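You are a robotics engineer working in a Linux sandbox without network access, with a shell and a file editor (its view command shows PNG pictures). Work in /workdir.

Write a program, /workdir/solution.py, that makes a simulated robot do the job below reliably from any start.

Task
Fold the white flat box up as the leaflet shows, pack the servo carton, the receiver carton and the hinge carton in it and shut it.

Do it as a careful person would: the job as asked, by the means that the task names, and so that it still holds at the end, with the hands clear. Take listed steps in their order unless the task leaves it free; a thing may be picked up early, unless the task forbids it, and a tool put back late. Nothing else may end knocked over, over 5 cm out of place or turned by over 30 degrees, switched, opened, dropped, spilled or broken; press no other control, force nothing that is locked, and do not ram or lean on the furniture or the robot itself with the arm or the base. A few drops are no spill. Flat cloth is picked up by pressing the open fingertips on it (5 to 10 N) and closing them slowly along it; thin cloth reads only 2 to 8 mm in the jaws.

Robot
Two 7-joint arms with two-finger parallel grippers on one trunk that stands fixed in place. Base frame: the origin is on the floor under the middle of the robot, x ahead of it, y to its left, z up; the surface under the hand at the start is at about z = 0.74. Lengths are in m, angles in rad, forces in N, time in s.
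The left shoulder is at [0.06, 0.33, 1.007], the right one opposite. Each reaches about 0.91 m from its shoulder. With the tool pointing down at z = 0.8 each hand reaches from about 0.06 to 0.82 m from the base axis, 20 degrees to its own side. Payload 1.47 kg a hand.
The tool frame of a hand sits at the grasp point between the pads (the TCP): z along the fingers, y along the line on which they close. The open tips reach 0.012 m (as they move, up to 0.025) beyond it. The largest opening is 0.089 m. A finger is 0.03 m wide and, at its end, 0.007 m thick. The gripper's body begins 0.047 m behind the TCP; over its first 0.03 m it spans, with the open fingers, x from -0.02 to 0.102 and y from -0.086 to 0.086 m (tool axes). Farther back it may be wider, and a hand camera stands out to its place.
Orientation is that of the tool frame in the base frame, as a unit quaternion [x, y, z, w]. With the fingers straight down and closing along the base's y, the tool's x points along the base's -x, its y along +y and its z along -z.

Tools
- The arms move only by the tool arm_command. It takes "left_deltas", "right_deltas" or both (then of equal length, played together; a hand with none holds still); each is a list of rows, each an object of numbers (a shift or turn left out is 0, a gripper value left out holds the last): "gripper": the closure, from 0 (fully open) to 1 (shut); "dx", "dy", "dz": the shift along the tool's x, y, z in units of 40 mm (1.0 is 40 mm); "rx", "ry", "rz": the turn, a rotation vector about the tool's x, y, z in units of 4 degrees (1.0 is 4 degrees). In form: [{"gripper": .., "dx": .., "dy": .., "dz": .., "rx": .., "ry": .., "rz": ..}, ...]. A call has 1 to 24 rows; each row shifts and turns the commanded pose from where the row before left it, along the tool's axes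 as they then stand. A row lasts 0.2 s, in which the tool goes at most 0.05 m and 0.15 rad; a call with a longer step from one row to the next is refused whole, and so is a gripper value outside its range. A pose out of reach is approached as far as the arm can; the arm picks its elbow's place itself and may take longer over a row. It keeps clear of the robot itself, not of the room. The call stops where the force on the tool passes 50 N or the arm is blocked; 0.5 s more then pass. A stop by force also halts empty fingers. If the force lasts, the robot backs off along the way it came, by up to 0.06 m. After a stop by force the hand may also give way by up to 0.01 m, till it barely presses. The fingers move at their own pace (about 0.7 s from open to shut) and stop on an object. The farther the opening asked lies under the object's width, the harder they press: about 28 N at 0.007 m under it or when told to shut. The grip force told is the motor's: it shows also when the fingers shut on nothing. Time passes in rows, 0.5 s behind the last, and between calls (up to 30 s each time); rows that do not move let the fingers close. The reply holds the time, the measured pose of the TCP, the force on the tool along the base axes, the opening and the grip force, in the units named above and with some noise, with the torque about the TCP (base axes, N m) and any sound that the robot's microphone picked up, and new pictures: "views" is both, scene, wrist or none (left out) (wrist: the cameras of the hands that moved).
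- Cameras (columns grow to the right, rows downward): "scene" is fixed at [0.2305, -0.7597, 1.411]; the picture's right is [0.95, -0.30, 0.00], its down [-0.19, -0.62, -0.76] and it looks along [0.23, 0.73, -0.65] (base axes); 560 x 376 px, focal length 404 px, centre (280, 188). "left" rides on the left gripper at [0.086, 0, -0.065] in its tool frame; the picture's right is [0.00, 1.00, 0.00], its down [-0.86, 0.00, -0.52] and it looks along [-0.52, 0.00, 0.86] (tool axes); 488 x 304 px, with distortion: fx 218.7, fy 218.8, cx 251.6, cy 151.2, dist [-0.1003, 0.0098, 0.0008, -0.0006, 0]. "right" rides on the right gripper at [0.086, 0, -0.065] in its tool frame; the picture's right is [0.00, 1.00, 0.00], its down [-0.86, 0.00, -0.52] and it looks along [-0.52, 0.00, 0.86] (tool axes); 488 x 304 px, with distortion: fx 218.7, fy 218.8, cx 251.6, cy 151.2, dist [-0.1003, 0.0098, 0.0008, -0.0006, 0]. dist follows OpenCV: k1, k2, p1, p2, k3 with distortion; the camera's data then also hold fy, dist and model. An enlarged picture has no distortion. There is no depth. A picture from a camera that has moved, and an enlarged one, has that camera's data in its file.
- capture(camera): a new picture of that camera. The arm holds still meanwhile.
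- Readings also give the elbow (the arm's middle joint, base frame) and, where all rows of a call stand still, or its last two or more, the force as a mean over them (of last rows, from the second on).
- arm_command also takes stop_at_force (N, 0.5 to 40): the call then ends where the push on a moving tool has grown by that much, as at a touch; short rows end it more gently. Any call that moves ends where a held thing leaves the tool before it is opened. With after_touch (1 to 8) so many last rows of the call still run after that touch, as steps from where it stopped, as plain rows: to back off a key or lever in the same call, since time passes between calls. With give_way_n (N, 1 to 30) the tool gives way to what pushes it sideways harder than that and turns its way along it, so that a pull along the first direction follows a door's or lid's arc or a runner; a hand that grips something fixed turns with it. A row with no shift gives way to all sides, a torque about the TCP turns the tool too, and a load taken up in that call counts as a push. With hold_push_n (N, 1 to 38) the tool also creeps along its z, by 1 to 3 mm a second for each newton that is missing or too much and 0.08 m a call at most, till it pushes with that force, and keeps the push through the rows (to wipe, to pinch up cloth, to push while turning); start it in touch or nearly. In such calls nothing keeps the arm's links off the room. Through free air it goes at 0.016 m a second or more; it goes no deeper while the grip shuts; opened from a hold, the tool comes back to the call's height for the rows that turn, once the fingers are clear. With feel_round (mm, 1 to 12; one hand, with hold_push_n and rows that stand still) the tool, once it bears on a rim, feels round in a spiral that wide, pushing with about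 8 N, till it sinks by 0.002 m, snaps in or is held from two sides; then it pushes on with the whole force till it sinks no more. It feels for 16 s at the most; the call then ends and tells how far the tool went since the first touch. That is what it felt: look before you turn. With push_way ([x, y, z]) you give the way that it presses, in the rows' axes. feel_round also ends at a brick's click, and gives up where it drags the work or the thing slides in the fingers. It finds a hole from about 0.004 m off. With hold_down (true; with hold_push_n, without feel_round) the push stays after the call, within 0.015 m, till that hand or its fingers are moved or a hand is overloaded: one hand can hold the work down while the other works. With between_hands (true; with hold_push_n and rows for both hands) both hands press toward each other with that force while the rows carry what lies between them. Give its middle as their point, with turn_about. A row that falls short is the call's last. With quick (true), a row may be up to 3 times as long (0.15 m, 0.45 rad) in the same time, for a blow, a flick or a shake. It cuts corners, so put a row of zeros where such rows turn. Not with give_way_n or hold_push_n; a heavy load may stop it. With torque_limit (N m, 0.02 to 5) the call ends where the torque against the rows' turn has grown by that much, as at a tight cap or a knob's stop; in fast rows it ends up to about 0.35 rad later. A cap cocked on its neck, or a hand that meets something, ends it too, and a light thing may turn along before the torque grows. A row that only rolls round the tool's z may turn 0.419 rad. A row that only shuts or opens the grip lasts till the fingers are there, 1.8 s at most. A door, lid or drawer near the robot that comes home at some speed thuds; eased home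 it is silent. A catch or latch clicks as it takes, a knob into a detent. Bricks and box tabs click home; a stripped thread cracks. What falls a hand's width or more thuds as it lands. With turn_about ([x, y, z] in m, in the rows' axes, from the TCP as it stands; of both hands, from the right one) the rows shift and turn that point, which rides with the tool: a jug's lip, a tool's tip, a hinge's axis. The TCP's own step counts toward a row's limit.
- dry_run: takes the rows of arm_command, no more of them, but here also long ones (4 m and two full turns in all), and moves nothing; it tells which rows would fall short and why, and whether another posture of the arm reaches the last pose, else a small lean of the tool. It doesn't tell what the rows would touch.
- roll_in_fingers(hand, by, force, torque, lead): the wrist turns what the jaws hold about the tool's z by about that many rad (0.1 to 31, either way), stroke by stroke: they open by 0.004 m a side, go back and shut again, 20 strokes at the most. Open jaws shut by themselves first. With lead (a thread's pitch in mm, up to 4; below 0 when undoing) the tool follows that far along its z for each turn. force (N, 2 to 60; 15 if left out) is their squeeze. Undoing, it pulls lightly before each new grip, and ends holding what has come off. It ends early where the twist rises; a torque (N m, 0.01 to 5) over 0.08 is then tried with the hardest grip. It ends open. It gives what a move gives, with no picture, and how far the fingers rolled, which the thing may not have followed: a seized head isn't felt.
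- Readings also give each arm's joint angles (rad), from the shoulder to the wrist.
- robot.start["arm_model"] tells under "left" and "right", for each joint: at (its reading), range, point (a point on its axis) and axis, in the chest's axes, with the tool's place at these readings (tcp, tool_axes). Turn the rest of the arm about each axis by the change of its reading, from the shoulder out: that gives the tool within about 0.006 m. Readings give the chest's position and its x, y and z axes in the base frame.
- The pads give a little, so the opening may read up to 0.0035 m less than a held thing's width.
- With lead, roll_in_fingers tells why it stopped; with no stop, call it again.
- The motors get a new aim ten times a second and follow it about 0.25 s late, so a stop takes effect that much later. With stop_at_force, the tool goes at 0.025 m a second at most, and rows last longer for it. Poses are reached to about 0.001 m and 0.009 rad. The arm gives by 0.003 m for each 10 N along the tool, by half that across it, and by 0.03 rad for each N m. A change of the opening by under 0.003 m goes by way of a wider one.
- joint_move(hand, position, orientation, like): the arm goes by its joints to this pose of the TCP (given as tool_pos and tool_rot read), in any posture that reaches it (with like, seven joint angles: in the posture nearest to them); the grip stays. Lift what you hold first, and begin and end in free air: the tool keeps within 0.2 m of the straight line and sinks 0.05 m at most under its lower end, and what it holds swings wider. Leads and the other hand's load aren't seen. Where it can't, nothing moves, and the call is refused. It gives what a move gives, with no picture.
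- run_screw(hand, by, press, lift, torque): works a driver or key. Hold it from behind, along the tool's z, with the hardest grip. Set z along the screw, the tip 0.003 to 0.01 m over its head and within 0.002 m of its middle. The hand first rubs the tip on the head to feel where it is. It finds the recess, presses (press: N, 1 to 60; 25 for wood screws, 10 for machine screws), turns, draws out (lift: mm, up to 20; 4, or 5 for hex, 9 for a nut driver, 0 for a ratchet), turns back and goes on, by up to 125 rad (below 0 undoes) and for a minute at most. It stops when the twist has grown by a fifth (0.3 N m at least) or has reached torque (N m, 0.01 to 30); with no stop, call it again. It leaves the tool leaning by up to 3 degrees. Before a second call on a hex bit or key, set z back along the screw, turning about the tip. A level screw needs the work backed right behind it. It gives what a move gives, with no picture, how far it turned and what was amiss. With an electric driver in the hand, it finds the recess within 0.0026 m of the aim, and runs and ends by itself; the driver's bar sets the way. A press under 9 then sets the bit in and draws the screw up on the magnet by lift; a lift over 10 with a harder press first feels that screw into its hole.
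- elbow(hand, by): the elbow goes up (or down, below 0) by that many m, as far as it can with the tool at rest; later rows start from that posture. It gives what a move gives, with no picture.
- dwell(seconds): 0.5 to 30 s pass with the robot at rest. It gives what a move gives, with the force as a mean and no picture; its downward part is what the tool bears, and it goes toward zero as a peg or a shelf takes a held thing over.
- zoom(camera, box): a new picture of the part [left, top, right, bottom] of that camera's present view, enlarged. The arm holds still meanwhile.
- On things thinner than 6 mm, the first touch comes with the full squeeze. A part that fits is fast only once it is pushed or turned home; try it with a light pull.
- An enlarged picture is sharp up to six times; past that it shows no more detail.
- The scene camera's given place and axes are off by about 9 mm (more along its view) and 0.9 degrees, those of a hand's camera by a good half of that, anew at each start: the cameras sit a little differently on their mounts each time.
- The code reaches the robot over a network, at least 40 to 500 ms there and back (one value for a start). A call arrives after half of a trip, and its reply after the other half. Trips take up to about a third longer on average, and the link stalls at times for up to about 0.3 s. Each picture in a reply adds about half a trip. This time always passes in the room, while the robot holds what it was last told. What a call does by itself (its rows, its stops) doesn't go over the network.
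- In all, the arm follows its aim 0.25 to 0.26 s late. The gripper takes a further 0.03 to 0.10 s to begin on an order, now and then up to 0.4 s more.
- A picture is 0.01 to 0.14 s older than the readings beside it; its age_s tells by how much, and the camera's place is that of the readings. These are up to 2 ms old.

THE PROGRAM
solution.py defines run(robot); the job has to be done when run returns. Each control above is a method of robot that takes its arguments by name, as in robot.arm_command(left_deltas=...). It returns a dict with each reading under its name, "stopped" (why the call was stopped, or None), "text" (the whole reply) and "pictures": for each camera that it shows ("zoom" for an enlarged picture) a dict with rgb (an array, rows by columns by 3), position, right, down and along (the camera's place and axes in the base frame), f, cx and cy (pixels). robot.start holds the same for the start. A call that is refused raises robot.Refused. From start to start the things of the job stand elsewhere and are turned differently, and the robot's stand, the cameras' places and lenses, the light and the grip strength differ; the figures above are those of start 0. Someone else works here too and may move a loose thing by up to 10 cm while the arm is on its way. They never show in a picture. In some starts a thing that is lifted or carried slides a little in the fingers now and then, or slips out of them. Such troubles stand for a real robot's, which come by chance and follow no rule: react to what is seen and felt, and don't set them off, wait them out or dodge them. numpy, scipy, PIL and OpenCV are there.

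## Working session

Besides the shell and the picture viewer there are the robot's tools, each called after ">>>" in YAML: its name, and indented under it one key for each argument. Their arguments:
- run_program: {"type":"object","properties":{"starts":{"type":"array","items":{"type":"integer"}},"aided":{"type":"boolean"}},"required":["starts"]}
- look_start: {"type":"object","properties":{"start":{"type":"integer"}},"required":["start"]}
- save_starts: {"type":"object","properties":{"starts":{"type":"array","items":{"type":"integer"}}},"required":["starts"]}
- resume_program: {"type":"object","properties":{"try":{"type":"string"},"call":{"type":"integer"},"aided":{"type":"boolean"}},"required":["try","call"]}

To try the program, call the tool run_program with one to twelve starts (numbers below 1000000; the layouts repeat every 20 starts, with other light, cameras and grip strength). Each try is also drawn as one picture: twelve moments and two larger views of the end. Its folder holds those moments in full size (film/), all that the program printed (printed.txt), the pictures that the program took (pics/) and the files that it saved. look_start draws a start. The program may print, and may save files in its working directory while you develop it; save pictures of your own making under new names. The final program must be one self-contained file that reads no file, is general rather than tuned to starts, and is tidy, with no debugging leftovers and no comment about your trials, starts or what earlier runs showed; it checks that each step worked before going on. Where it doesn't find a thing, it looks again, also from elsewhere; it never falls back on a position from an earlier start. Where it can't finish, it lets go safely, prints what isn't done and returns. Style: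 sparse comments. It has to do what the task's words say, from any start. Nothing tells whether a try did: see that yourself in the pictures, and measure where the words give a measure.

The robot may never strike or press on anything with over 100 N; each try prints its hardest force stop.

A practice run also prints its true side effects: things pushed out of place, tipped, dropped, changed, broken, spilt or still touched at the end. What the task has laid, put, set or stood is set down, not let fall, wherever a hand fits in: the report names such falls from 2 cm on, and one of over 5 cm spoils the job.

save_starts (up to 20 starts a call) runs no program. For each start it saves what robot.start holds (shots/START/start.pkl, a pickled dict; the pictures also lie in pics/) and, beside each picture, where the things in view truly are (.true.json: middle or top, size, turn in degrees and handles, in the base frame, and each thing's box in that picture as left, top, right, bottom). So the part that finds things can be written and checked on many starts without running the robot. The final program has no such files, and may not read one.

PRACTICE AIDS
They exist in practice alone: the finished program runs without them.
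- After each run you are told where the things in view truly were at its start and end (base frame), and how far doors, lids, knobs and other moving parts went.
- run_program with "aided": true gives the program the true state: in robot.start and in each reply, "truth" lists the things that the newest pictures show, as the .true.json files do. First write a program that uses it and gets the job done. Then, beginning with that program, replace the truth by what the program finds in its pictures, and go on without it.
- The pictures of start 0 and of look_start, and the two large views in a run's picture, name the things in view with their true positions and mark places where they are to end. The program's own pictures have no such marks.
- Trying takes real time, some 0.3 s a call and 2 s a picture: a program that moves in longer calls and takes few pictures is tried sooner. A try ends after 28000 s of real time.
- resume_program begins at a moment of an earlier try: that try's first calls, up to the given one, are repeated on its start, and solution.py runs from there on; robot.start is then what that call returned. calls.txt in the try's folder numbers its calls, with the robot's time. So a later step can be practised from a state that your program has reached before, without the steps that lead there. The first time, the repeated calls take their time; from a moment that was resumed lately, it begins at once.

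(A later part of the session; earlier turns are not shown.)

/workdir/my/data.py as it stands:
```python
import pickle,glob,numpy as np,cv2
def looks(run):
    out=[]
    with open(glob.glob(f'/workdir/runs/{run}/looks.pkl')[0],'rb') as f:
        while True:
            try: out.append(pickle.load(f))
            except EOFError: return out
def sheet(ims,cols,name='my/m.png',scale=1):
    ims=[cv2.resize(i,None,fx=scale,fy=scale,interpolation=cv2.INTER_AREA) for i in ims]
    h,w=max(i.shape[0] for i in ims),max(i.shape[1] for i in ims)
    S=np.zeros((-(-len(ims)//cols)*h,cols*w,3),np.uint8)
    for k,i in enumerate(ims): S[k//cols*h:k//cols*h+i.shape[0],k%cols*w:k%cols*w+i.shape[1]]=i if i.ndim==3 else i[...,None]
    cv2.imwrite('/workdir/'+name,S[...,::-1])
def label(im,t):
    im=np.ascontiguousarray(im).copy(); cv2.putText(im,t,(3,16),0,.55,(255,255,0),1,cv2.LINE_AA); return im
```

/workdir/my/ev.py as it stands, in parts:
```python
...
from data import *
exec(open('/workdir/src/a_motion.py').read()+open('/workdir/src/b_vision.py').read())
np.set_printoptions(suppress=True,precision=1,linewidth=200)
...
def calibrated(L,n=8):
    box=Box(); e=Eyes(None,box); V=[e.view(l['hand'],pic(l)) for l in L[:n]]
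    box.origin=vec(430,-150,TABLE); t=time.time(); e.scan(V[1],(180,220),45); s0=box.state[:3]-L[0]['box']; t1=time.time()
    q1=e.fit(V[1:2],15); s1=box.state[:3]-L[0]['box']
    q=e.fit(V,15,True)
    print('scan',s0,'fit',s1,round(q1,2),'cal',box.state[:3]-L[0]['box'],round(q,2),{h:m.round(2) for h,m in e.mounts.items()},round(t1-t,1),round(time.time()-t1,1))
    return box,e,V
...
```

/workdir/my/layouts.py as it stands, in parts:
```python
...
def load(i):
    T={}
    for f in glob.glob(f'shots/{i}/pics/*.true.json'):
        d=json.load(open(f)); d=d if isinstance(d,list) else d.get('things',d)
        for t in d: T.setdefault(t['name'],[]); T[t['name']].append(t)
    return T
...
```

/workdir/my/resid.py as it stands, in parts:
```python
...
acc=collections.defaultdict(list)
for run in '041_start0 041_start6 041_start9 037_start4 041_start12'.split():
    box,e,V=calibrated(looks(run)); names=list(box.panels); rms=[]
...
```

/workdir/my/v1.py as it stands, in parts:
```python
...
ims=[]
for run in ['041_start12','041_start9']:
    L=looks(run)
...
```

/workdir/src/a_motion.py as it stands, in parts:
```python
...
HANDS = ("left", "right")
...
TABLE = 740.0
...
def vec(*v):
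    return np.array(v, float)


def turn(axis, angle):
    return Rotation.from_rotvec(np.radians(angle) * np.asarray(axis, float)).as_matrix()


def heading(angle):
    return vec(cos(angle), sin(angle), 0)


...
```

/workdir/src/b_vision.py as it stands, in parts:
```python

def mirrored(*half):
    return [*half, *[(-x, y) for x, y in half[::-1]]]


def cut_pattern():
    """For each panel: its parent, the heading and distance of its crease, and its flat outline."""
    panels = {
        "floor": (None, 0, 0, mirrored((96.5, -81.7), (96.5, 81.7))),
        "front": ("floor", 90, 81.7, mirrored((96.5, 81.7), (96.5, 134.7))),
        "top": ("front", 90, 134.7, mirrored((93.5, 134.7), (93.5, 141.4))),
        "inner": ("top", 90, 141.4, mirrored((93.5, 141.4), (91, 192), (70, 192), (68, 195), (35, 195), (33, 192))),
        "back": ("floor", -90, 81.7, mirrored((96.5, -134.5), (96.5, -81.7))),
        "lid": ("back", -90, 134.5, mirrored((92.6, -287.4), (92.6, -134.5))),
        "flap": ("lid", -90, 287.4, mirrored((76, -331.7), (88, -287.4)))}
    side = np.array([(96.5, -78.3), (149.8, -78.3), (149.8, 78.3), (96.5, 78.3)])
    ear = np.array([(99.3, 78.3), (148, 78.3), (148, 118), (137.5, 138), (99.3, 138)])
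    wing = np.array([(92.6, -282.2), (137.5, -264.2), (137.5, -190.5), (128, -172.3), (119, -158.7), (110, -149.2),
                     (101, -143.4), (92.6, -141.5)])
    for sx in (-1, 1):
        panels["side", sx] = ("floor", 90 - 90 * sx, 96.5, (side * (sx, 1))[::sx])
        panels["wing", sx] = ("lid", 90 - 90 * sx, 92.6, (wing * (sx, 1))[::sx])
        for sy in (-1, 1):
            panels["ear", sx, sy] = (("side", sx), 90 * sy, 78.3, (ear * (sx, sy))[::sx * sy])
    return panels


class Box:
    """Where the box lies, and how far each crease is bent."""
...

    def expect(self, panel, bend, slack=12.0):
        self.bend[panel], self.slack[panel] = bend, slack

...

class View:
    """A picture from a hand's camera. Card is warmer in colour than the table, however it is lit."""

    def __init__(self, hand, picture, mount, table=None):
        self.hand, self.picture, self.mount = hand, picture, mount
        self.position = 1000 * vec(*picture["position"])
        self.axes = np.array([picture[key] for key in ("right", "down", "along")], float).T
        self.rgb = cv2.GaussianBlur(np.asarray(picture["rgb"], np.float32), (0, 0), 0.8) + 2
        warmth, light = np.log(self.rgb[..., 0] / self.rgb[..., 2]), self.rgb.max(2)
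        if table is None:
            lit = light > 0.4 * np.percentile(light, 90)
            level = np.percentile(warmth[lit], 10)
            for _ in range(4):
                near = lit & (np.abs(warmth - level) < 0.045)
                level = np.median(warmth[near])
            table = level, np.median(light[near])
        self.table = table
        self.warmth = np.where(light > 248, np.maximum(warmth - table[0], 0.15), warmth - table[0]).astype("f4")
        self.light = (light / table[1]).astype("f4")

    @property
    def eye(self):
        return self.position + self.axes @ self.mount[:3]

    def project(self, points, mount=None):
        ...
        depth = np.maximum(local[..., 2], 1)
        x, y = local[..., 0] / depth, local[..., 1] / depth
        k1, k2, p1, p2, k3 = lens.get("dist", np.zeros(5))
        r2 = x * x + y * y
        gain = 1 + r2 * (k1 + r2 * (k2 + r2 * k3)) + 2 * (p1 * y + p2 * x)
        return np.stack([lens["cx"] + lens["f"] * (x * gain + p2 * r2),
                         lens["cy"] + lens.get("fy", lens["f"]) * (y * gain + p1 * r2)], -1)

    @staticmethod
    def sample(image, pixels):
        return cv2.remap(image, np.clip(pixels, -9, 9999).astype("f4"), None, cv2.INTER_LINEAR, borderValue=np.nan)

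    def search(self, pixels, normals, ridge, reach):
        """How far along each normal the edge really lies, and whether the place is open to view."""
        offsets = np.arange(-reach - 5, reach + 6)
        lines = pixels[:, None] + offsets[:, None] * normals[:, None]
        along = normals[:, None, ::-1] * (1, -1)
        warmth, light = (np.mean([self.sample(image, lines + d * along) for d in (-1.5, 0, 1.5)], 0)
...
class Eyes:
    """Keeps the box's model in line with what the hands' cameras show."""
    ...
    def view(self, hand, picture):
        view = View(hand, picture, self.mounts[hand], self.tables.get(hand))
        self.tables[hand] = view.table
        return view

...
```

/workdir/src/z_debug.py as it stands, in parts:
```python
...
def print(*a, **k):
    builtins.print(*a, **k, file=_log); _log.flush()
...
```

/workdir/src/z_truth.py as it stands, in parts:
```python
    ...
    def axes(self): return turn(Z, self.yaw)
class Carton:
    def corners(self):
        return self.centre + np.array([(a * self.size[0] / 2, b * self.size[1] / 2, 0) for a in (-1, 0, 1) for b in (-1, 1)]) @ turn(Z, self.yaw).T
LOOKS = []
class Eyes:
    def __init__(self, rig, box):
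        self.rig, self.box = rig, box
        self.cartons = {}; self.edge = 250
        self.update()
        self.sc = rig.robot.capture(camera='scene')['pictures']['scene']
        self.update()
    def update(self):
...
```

View /workdir/my/m.png

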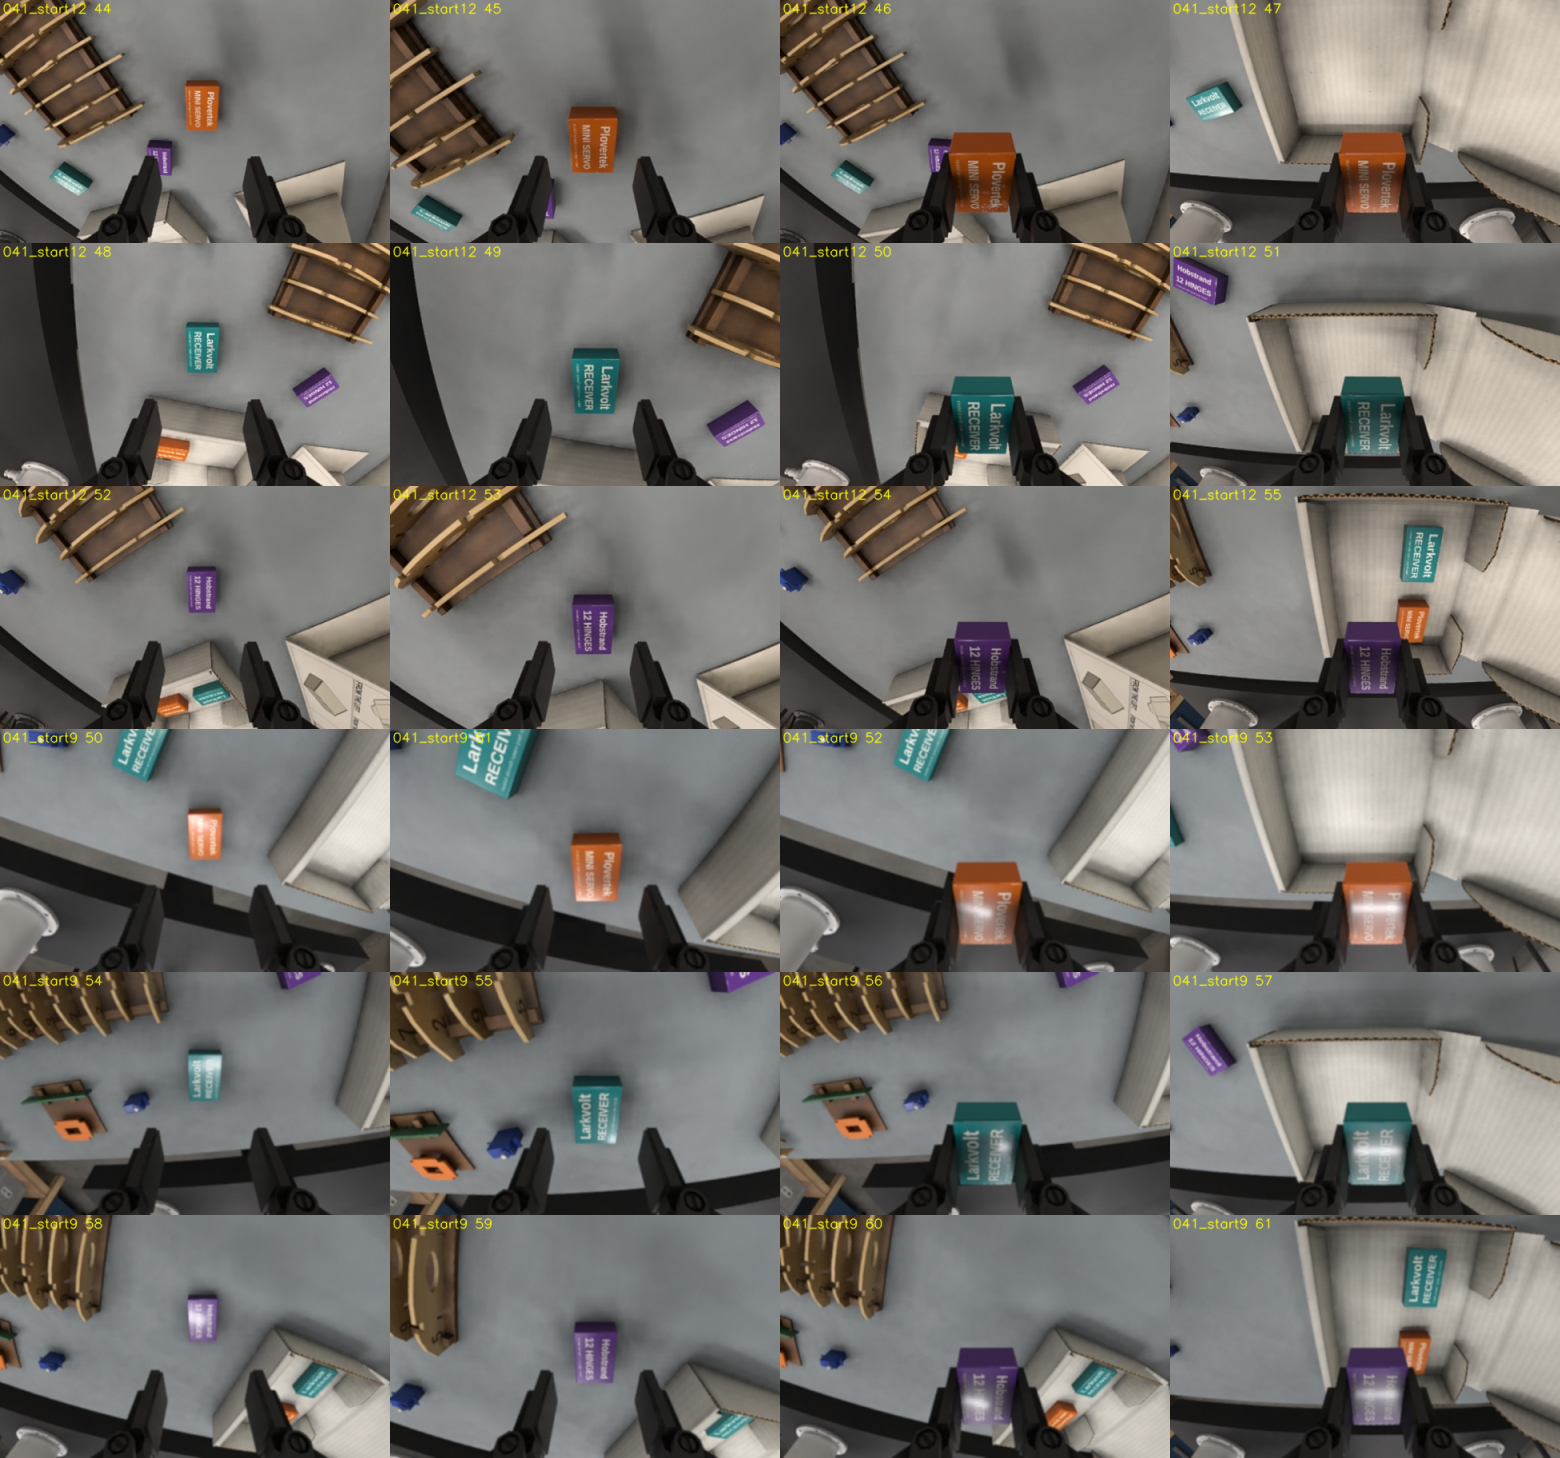

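```bash
cd /workdir && cat > my/cs.py <<'E'
from ev import *
import json
SZ={"servo":(56,36,20),"receiver":(58,36,18),"hinge":(52,32,18)}
def shots():
    for s in range(40):
        st=pickle.load(open(f'/workdir/shots/{s}/start.pkl','rb'))
        for h in HANDS:
            T=json.load(open(f'/workdir/shots/{s}/pics/000_{h}.true.json'))
            yield s,h,st['pictures'][h],T
if __name__=='__main__':
    first=True; H={}
    for s,h,p,T in shots():
        if first: print(json.dumps(T)[:1500]); first=False
        break
E
cd my && python3 cs.py; python3 - <<'E'
import json,glob,collections
N=collections.defaultdict(list)
for f in glob.glob('/workdir/shots/*/pics/*.true.json'):
    T=json.load(open(f)); T=T if isinstance(T,list) else T['things']
    for t in T: N[t['name']].append(t)
for n,v in N.items():
    if 'white flat box ' in n: continue
    import numpy as np
    c=np.array([t.get('centre',t.get('top')) for t in v]); print(n,len(v),v[0].get('size'),c.min(0),c.max(0))
E
```

```text
{"time_s": 0.0, "things": [{"name": "white flat box", "centre": [0.497, -0.105, 0.741], "size": [0.193, 0.163, 0.003], "yaw": 152.0, "tilt": 0, "foot_top_z": [0.74, 0.743], "box": [53, 64, 142, 178]}, {"name": "servo carton", "centre": [0.453, 0.152, 0.75], "size": [0.056, 0.036, 0.02], "yaw": 19.0, "tilt": 0, "foot_top_z": [0.74, 0.76], "box": [196, 90, 227, 127]}, {"name": "white flat box inside", "top": [0.497, -0.106, 0.743], "size": [0.166, 0.126], "yaw": 152.0}, {"name": "receiver carton", "centre": [0.371, 0.115, 0.749], "size": [0.058, 0.036, 0.018], "yaw": 157.0, "tilt": 0, "foot_top_z": [0.74, 0.758], "box": [170, 40, 202, 84]}, {"name": "hinge carton", "centre": [0.682, 0.14, 0.749], "size": [0.052, 0.032, 0.018], "yaw": -145.0, "tilt": 0, "foot_top_z": [0.74, 0.758], "box":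 [202, 188, 228, 212]}, {"name": "white flat box back wall", "centre": [0.447, -0.2, 0.741], "moves": "turns", "axis": [-0.88, 0.47, 0.0], "pivot": [0.459, -0.177, 0.741], "now": -0.0, "shut_open": [90.0, 0.0], "box": [28, 55, 60, 149]}, {"name": "white flat box right back ear", "centre": [0.338, -0.142, 0.741], "handles": [[0.331, -0.164, 0.741]], "moves": "turns", "axis": [-0.88, 0.47, 0.0], "pivot": [0.351, -0.116, 0.741], "now": 0.0, "shut_open": [90.0, 0.0], "box": [29, 32, 64, 72]}, {"name": "white flat box right side", "centre": [0.389, -0.047, 0.741], "moves": "turns", "axis": [0.47, 0.88, 0.0], "pivot": [0.412, -0.059, 0.741], "now": 0.0, "shut_open": [90.0, 0.0], "box": [58, 36, 148, 1
white flat box 120 [0.193, 0.163, 0.003] [ 0.348 -0.258  0.741] [ 0.538 -0.026  0.741]
servo carton 120 [0.056, 0.036, 0.02] [0.265 0.062 0.75 ] [0.621 0.261 0.75 ]
receiver carton 120 [0.058, 0.036, 0.018] [0.305 0.014 0.749] [0.644 0.263 0.749]
hinge carton 120 [0.052, 0.032, 0.018] [ 0.256 -0.056  0.749] [0.682 0.241 0.749]
aileron servo 99 [0.032, 0.012, 0.032] [0.327 0.155 0.756] [0.427 0.355 0.756]
wing rib 528 [0.003, 0.126, 0.029] [0.482 0.104 0.761] [0.591 0.472 0.761]
root brace 12 [0.104, 0.003, 0.016] [0.397 0.315 0.752] [0.447 0.465 0.752]
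servo mount 15 [0.052, 0.038, 0.003] [0.341 0.315 0.755] [0.391 0.465 0.755]
leaflet 15 [0.42, 0.193, 0.265] [ 0.693 -0.221  0.873] [ 0.794 -0.137  0.873]
rib holder 24 [0.27, 0.12, 0.014] [0.482 0.28  0.747] [0.532 0.43  0.747]
```

```bash
cd /workdir && cat > my/cs2.py <<'E'
from cs import *
import collections
R=collections.defaultdict(list)
for s,h,p,T in shots():
    v=View(h,p,np.zeros(6))
    near=(np.abs(v.warmth)<.03)&(np.abs(v.light-1)<.2)
    ref=np.median(v.rgb[near],0); c=v.rgb/ref
    hsv=cv2.cvtColor(c.astype('f4'),cv2.COLOR_RGB2HSV)
    card=(v.warmth>.08)&(v.light>1.1)&(hsv[...,1]<.3)
    R['table'].append((*ref,np.median(v.warmth[card]),np.median(v.light[card]),near.mean()))
    for t in T['things']:
        if t['name'] in('servo carton','receiver carton','hinge carton','aileron servo','servo mount','rib holder') and 'box' in t:
            l,tp,r,b=t['box']; q=hsv[max(tp,0):b,max(l,0):r].reshape(-1,3); q=q[(q[:,1]>.3)&(q[:,2]>.35)]
            if len(q)>100: R[t['name']].append(np.percentile(q,[10,50,90],axis=0).T.ravel())
np.set_printoptions(precision=2)
for n,v in R.items():
    print(n,len(v)); print(np.percentile(v,[0,5,50,95,100],axis=0))
E
cd my && python3 cs2.py
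```

```text
table 80
[[ 95.64  98.95 105.13   0.11   1.35   0.09]
 [102.49 108.3  110.65   0.11   1.42   0.18]
 [126.8  130.55 136.17   0.12   1.51   0.28]
 [156.12 155.35 158.72   0.15   1.62   0.37]
 [168.07 170.49 180.3    0.15   1.81   0.41]]
servo carton 66
[[17.54 19.8  21.74  0.33  0.42  0.47  0.46  0.67  1.11]
 [17.71 20.13 22.3   0.36  0.49  0.63  0.55  1.06  1.57]
 [18.8  22.27 23.99  0.45  0.66  0.78  0.75  1.58  1.77]
 [19.93 23.99 27.69  0.5   0.74  0.83  1.18  1.73  1.91]
 [24.65 28.55 32.28  0.53  0.76  0.84  1.23  1.78  2.03]]
receiver carton 70
[[174.58 178.26 179.85   0.31   0.36   0.43   0.38   0.48   0.97]
 [175.47 178.52 180.14   0.31   0.37   0.46   0.4    0.93   1.1 ]
 [176.77 179.24 180.92   0.33   0.45   0.58   0.57   1.05   1.26]
 [178.44 180.07 182.5    0.35   0.54   0.64   0.91   1.12   1.36]
 [179.21 180.56 183.79   0.49   0.58   0.65   1.     1.14   1.42]]
hinge carton 72
[[265.77 274.12 276.     0.31   0.34   0.38   0.4    0.76   0.99]
 [269.21 274.47 278.51   0.31   0.37   0.46   0.42   0.92   1.12]
 [271.5  275.64 279.85   0.32   0.41   0.5    0.52   1.02   1.2 ]
 [273.85 276.64 281.19   0.34   0.46   0.53   0.76   1.11   1.3 ]
 [274.16 277.15 281.77   0.36   0.48   0.54   0.99   1.2    1.41]]
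aileron servo 32
[[ 22.88  24.72  30.69   0.31   0.35   0.42   0.44   0.65   0.99]
 [225.98 226.95 228.32   0.32   0.37   0.43   0.5    0.7    1.06]
 [228.8  229.64 231.68   0.33   0.44   0.51   0.74   1.01   1.19]
 [230.6  231.83 233.99   0.36   0.55   0.64   0.86   1.07   1.27]
 [231.04 232.36 235.     0.39   0.57   0.68   0.89   1.12   1.32]]
servo mount 5
[[21.39 22.79 23.36  0.44  0.68  0.72  0.55  1.34  1.58]
 [21.4  22.84 23.37  0.44  0.69  0.72  0.56  1.35  1.59]
 [21.54 23.22 23.92  0.46  0.7   0.74  0.65  1.39  1.62]
 [22.13 23.35 24.9   0.53  0.74  0.79  0.77  1.5   1.66]
 [22.17 23.36 24.99  0.55  0.75  0.8   0.79  1.5   1.66]]
rib holder 14
[[23.19 25.9  31.45  0.37  0.45  0.54  0.42  0.61  0.92]
 [23.35 26.53 31.51  0.38  0.46  0.55  0.44  0.63  0.92]
 [24.9  29.98 32.67  0.4   0.49  0.59  0.5   0.67  1.06]
 [28.86 31.88 34.68  0.42  0.51  0.62  0.54  0.7   1.1 ]
 [29.18 32.08 34.97  0.42  0.51  0.62  0.55  0.72  1.11]]
```

```bash
cd /workdir && cat runs/041_start0/printed.txt | head -20; python3 - <<'E'
import re
s=open('/workdir/src/b_vision.py').read()
s=s.replace('''mirrored((96.5, 81.7), (96.5, 134.7))),''','''mirrored((97.8, 81.7), (97.8, 134.7))),''')
s=s.replace('''mirrored((96.5, -134.5), (96.5, -81.7))),''','''mirrored((97, -134.5), (97, -81.7))),''')
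s=s.replace('''class View:
''','''class Carton:
    def __init__(self, centre, yaw, size):
        self.centre, self.yaw, self.size = centre, yaw, size

    def corners(self):
        signs = np.array(list(np.ndindex(2, 2, 2))) - 0.5
        return self.centre + (signs * self.size) @ turn(Z, self.yaw).T


class View:
''')
s=s.replace('''            table = level, np.median(light[near])
        self.table = table
        self.warmth = np.where(light > 248, np.maximum(warmth - table[0], 0.15), warmth - table[0]).astype("f4")
        self.light = (light / table[1]).astype("f4")
''','''            table = np.median(rgb[near], 0)
        self.table = table
        warmth -= np.log(table[0] / table[2])
        self.warmth = np.where(light > 248, np.maximum(warmth, 0.15), warmth)
        self.light = light / table.max()
        self.hue, self.saturation, _ = cv2.split(cv2.cvtColor(rgb / table, cv2.COLOR_RGB2HSV))
''')
s=s.replace('''        self.rgb = cv2.GaussianBlur(np.asarray(picture["rgb"], np.float32), (0, 0), 0.8) + 2
        warmth, light = np.log(self.rgb[..., 0] / self.rgb[..., 2]), self.rgb.max(2)
''','''        rgb = cv2.GaussianBlur(np.asarray(picture["rgb"], "f4"), (0, 0), 0.8) + 2
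        warmth, light = np.log(rgb[..., 0] / rgb[..., 2]), rgb.max(2)
''')
s=s.replace('''            table = np.median(rgb[near], 0)
''','''            table = np.median(rgb[near] / light[near, None], 0) * np.median(light[near])
''')
s=s.replace('''    @staticmethod
    def sample(image, pixels):''','''    def ground(self, pixel, z):
        """The point at this height that shows at the pixel."""
        sight = self.axes @ vec(pixel[0] - self.picture["cx"], pixel[1] - self.picture["cy"], self.picture["f"])
        guess = self.eye + sight * (z - self.eye[2]) / min(sight[2], -30)
        return vec(*least_squares(lambda p: self.project(vec(*p, z)) - pixel, guess[:2]).x, z)

    def patches(self, hue, leeway, depth):
        """The convex outlines of the patches of one colour. Glare makes a colour pale but bright."""
        mask = ((np.abs(self.hue - hue) < leeway) & (self.saturation > 0.2) & (self.light > 0.25)
                & (self.saturation + 0.3 * self.light > depth)).astype("u1")
        mask = cv2.morphologyEx(mask, cv2.MORPH_OPEN, np.ones((2, 2)))
        mask = cv2.morphologyEx(np.roll(mask, (-1, -1), (0, 1)), cv2.MORPH_CLOSE, np.ones((5, 5)))
        hulls = map(cv2.convexHull, cv2.findContours(mask, cv2.RETR_EXTERNAL, cv2.CHAIN_APPROX_SIMPLE)[0])
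        return [hull[:, 0] for hull in hulls if cv2.contourArea(hull) > 80]

    def print_share(self, hull):
        """How much of a patch's middle is brighter and paler than the rest, as white print is."""
        inside = cv2.erode(cv2.fillConvexPoly(np.zeros(self.light.shape, "u1"), hull, 1), np.ones((5, 5))) > 0
        white = (self.light * (1 - self.saturation))[inside]
        return np.percentile(white, [15, 50, 90]) if len(white) else np.zeros(3)

    @staticmethod
    def sample(image, pixels):''')
s+='''
    def match_carton(self, view, hull, size):
        """The carton, lying on the face given by its size, whose outline is most like the hull, and the misfit."""
        def carton(p):
            return Carton(vec(*p[:2], middle[2]), p[2], size)

        def misses(p):
            return (view.project(carton(p).corners()) @ ways).max(0) - (hull @ ways).max(0)

        ways = np.array([heading(a)[:2] for a in range(0, 360, 15)]).T
        middle = view.ground(hull.mean(0), TABLE + size[2] / 2)
        middle[2] += 3 * self.box.holds(middle)
        yaw = min(range(0, 180, 15), key=lambda yaw: np.ptp(misses((*middle[:2], yaw)).reshape(2, -1).sum(0)))
        best = least_squares(misses, (*middle[:2], yaw), loss="soft_l1", max_nfev=15)
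        return np.sqrt(np.mean(best.fun ** 2)) * np.linalg.norm(middle - view.eye) / view.picture["f"], carton(best.x)
'''
s=s.replace('''    def expect(self, panel''','''    def local(self, point):
        return (point - self.origin) @ self.axes

    def holds(self, points, margin=0.0):
        """Whether the points are over the floor, this far from the walls."""
        return bool(np.all(np.abs(self.local(points)[..., :2]) < vec(95, 75) - margin))

    def expect(self, panel''')
s=s.replace('''

def mirrored(''','''

# Size; hue, its leeway and the depth of colour.
CARTONS = {"servo": ((56, 36, 20), (21, 7, 0.8)),
           "receiver": ((58, 36, 18), (179, 20, 0.45)),
           "hinge": ((52, 32, 18), (276, 20, 0.45))}


def mirrored(''',1)
open('/workdir/src/b_vision.py','w').write(s)
E
cat > my/cs3.py <<'E'
from cs import *
import collections
def cases():
    for s,h,p,T in shots():
        box=Box(); e=Eyes(None,box)
        yield f'{s}{h[0]}',e,e.view(h,p),T['things']
    for run in ['041_start0','041_start6','041_start9','041_start12','037_start4']:
        L=looks(run); box,e,V=calibrated(L)
        for k,l in enumerate(L):
            if k<8 or l['tag'].startswith('pack') and l['state']['left_gripper_force']<5:
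                box.origin=vec(*l['box'][:2],TABLE); box.yaw=l['box'][2]
                yield f'{run[4:]}:{k}',e,e.view(l['hand'],pic(l)),l['reply']['truth']
if __name__=='__main__':
    rows=[]; t0=time.time()
    for tag,e,v,T in cases():
        T={t['name']:t for t in T}
        for n,(size,col) in CARTONS.items():
            t=T.get(n+' carton'); got=False
            for hull in v.patches(*col):
                m,c=e.match_carton(v,hull,size)
                err=np.linalg.norm(c.centre[:2]-1000*vec(*t['centre'][:2])) if t else 999
                ey=(c.yaw-t['yaw']+90)%180-90 if t else 0
                border=hull.min()<2 or hull[:,0].max()>485 or hull[:,1].max()>301
                x,y,w,hh=cv2.boundingRect(hull); im=v.picture['rgb'].copy(); cv2.polylines(im,[hull],True,(0,255,0))
                r=max(w,hh)//2+12; crop=cv2.resize(cv2.getRectSubPix(im,(2*r,2*r),(x+w/2,y+hh/2)),(128,128),interpolation=cv2.INTER_CUBIC)
                rows.append(dict(tag=tag,n=n,m=m,err=err,ey=ey,border=border,ps=v.print_share(hull),crop=crop,d=np.linalg.norm(c.centre-v.eye)))
                got|=err<30
            if t and not got and 'box' in t and t['box'][0]>2 and t['box'][1]>2 and t['box'][2]<486 and t['box'][3]<195: print('missed',tag,n,t['box'])
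    pickle.dump(rows,open('/tmp/rows.pkl','wb')); print(len(rows),time.time()-t0)
E
cd my && python3 cs3.py | grep -v ^scan
```

```text
FAILED the front wall's tabs did not click home
{'bw': '0', 'fw': '90', 'lbe': '89', 'llw': '0', 'ls': '91', 'l': '0', 'rbe': '88', 'rfe': '90', 'rlw': '0', 'rs': '91', 'box': '477,-143,0', 'tilt': '0', 'lf': '0', 'iw': '109', 'lfe': '90', 'wt': '70'} 372
393 25.239396572113037
```

```bash
cd /workdir/my && cat > cs4.py <<'E'
from data import *
np.set_printoptions(suppress=True,precision=2,linewidth=200)
R=pickle.load(open('/tmp/rows.pkl','rb'))
for n in('servo','receiver','hinge'):
    good=[r for r in R if r['n']==n and r['err']<30 and not r['border']]
    print(n,len(good),'misfit',np.percentile([r['m'] for r in good],[50,90,97,100]),'yaw',np.percentile([abs(r['ey']) for r in good],[50,90,97,100]))
    near=[r for r in good if ':' in r['tag'] and int(r['tag'].split(':')[1])>8 and r['d']<230]
    print('  near',len(near),np.percentile([r['err'] for r in near],[50,90,100]),np.percentile([abs(r['ey']) for r in near],[50,90,100]))
    print('  ps',np.percentile([r['ps'] for r in good],[0,5,50,95],axis=0).T.tolist().__repr__()[:0],np.percentile([r['ps'][2]/r['ps'][0] for r in good],[0,5,50,95]))
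bad=sorted([r for r in R if r['err']>=30 and not r['border']],key=lambda r:r['m'])[:36]
good=sorted([r for r in R if r['err']<30 and not r['border']],key=lambda r:-r['m'])[:24]
g2=sorted([r for r in R if r['err']<30 and not r['border'] and r['m']<3],key=lambda r:-abs(r['ey']))[:12]
def lab(r):
    im=r['crop'].copy(); cv2.putText(im,f"{r['m']:.1f} {r['ey']:.0f} {r['ps'][2]/(r['ps'][0]+1e-6):.1f}",(2,12),0,.42,(255,255,0),1); cv2.putText(im,r['tag'],(2,124),0,.4,(255,255,0),1); return im
sheet([lab(r) for r in bad+good+g2],12)
E
python3 cs4.py
```

```text
servo 90 misfit [ 3.64  5.96  8.77 18.69] yaw [ 2.01  7.93 17.64 87.89]
  near 8 [2.08 3.18 3.31] [0.2  0.44 0.57]
  ps  [1.45 1.84 2.99 5.38]
receiver 104 misfit [ 2.74  4.44  9.44 21.41] yaw [ 1.29  7.89 31.51 82.58]
  near 9 [ 1.81 12.58 20.54] [ 0.27 60.46 82.58]
  ps  [1.61 1.76 3.07 5.33]
hinge 109 misfit [ 3.16  4.76 13.04 14.78] yaw [ 2.28  8.93 40.46 72.97]
  near 11 [2.23 3.93 4.2 ] [0.34 0.62 0.87]
  ps  [1.37 1.66 2.25 4.83]
```

View /workdir/my/m.png

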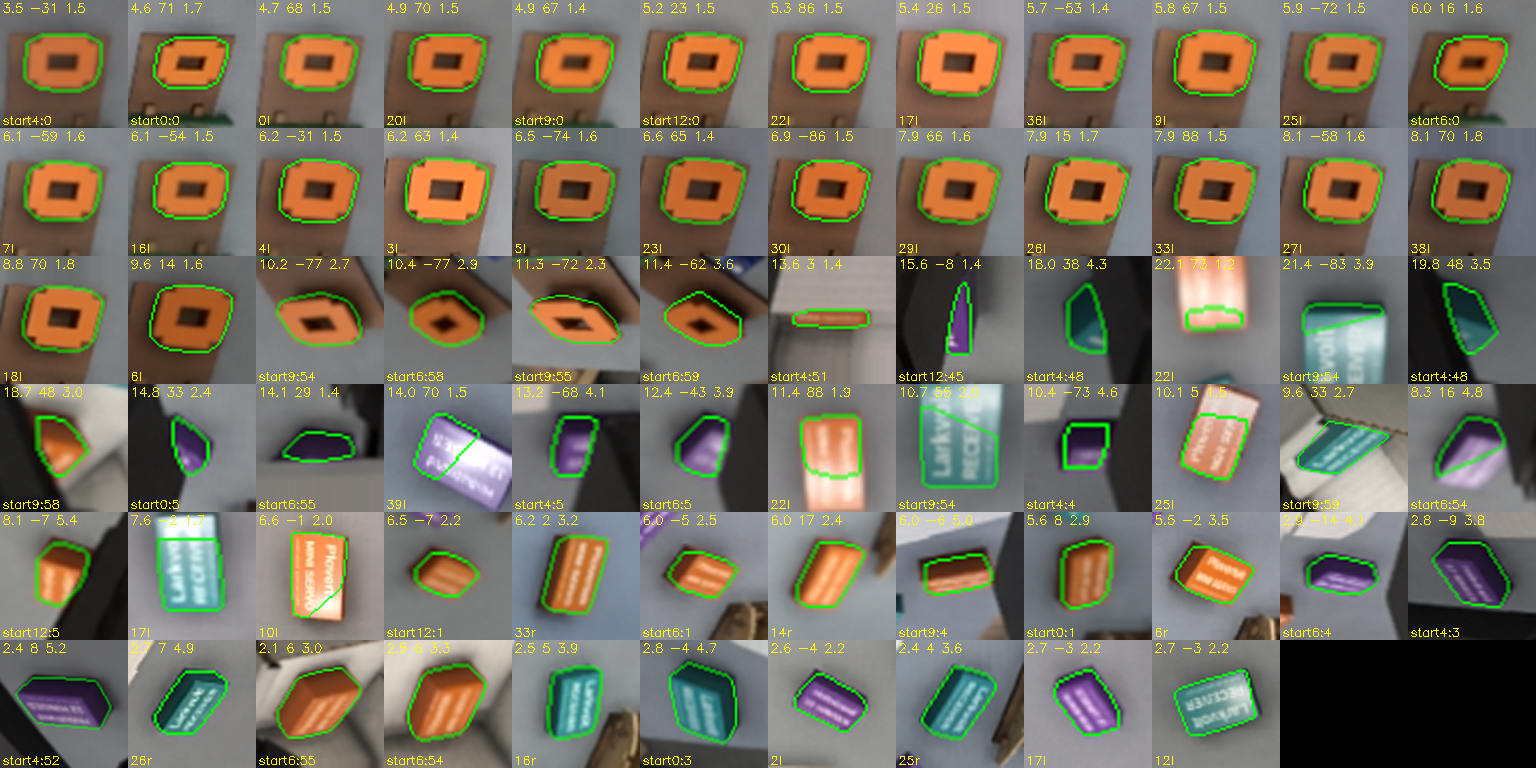

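```bash
cd /workdir && python3 - <<'E'
s=open('/workdir/src/b_vision.py').read()
a=s.index('    def patches(self'); b=s.index('    @staticmethod\n    def sample')
s=s[:a]+'''    def patches(self, hue, leeway, palest):
        """The convex outlines of the solid patches of one colour. Glare makes a colour pale but bright."""
        for least in (palest, palest + 0.12):
            mask = ((np.abs(self.hue - hue) < leeway) & (self.light > 0.2)
                    & (self.saturation * np.clip(self.light / 1.5, 0.45, 1) > least))
            mask = cv2.morphologyEx(cv2.medianBlur(mask.astype("u1"), 3), cv2.MORPH_CLOSE, np.ones((5, 5)))
            for hull in map(cv2.convexHull, cv2.findContours(mask, cv2.RETR_EXTERNAL, cv2.CHAIN_APPROX_SIMPLE)[0]):
                if cv2.contourArea(hull) > 80:
                    inside = cv2.fillConvexPoly(0 * mask, (0.6 * hull + 0.4 * hull.mean(0)).astype("i4"), 1) > 0
                    light, saturation = self.light[inside], self.saturation[inside]
                    self.hole = np.mean((light < 0.5 * np.percentile(light, 70)) & (saturation < 0.8 * np.percentile(saturation, 70)))
                    if saturation.max() > 0.3:
                        yield hull[:, 0]

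'''+s[b:]
s=s.replace('(21, 7, 0.8)','(20, 9, 0.2)').replace('(179, 20, 0.45)','(179, 20, 0.1)').replace('(276, 20, 0.45)','(276, 20, 0.1)')
open('/workdir/src/b_vision.py','w').write(s)
E
cd my; sed -i 's/ps=v.print_share(hull)/ps=np.array([1,1,100*v.hole])/' cs3.py; python3 cs3.py | grep -v ^scan; 
python3 - <<'E'
s=open('cs4.py').read()
s=s.replace("for n in(","B={}\nfor r in sorted(R,key=lambda r:-r['m']): B[r['tag'],r['n'],r['err']<30]=r\nR=list(B.values())\nfor n in(",1).replace('[0,5,50,95]))\nbad','[50,90,97,100]))\nbad')
open('cs4.py','w').write(s)
E
python3 cs4.py
```

```text
missed 39l hinge [184, 35, 226, 74]
1251 36.94283699989319
servo 90 misfit [ 2.09  3.11  3.69 14.66] yaw [ 1.25  5.36  7.13 47.78]
  near 8 [1.22 2.03 2.26] [0.15 0.39 0.82]
  ps  [0. 0. 0. 0.]
receiver 104 misfit [ 2.    3.26  4.21 19.21] yaw [ 1.04  5.01 14.29 47.45]
  near 8 [1.01 1.39 1.41] [0.16 0.62 0.68]
  ps  [ 0.    0.    0.   34.43]
hinge 108 misfit [ 2.39  3.58 10.59 13.97] yaw [ 1.56  5.67 37.53 76.21]
  near 11 [1.41 1.9  2.57] [0.22 0.61 0.88]
  ps  [0.   0.   0.   5.05]
```

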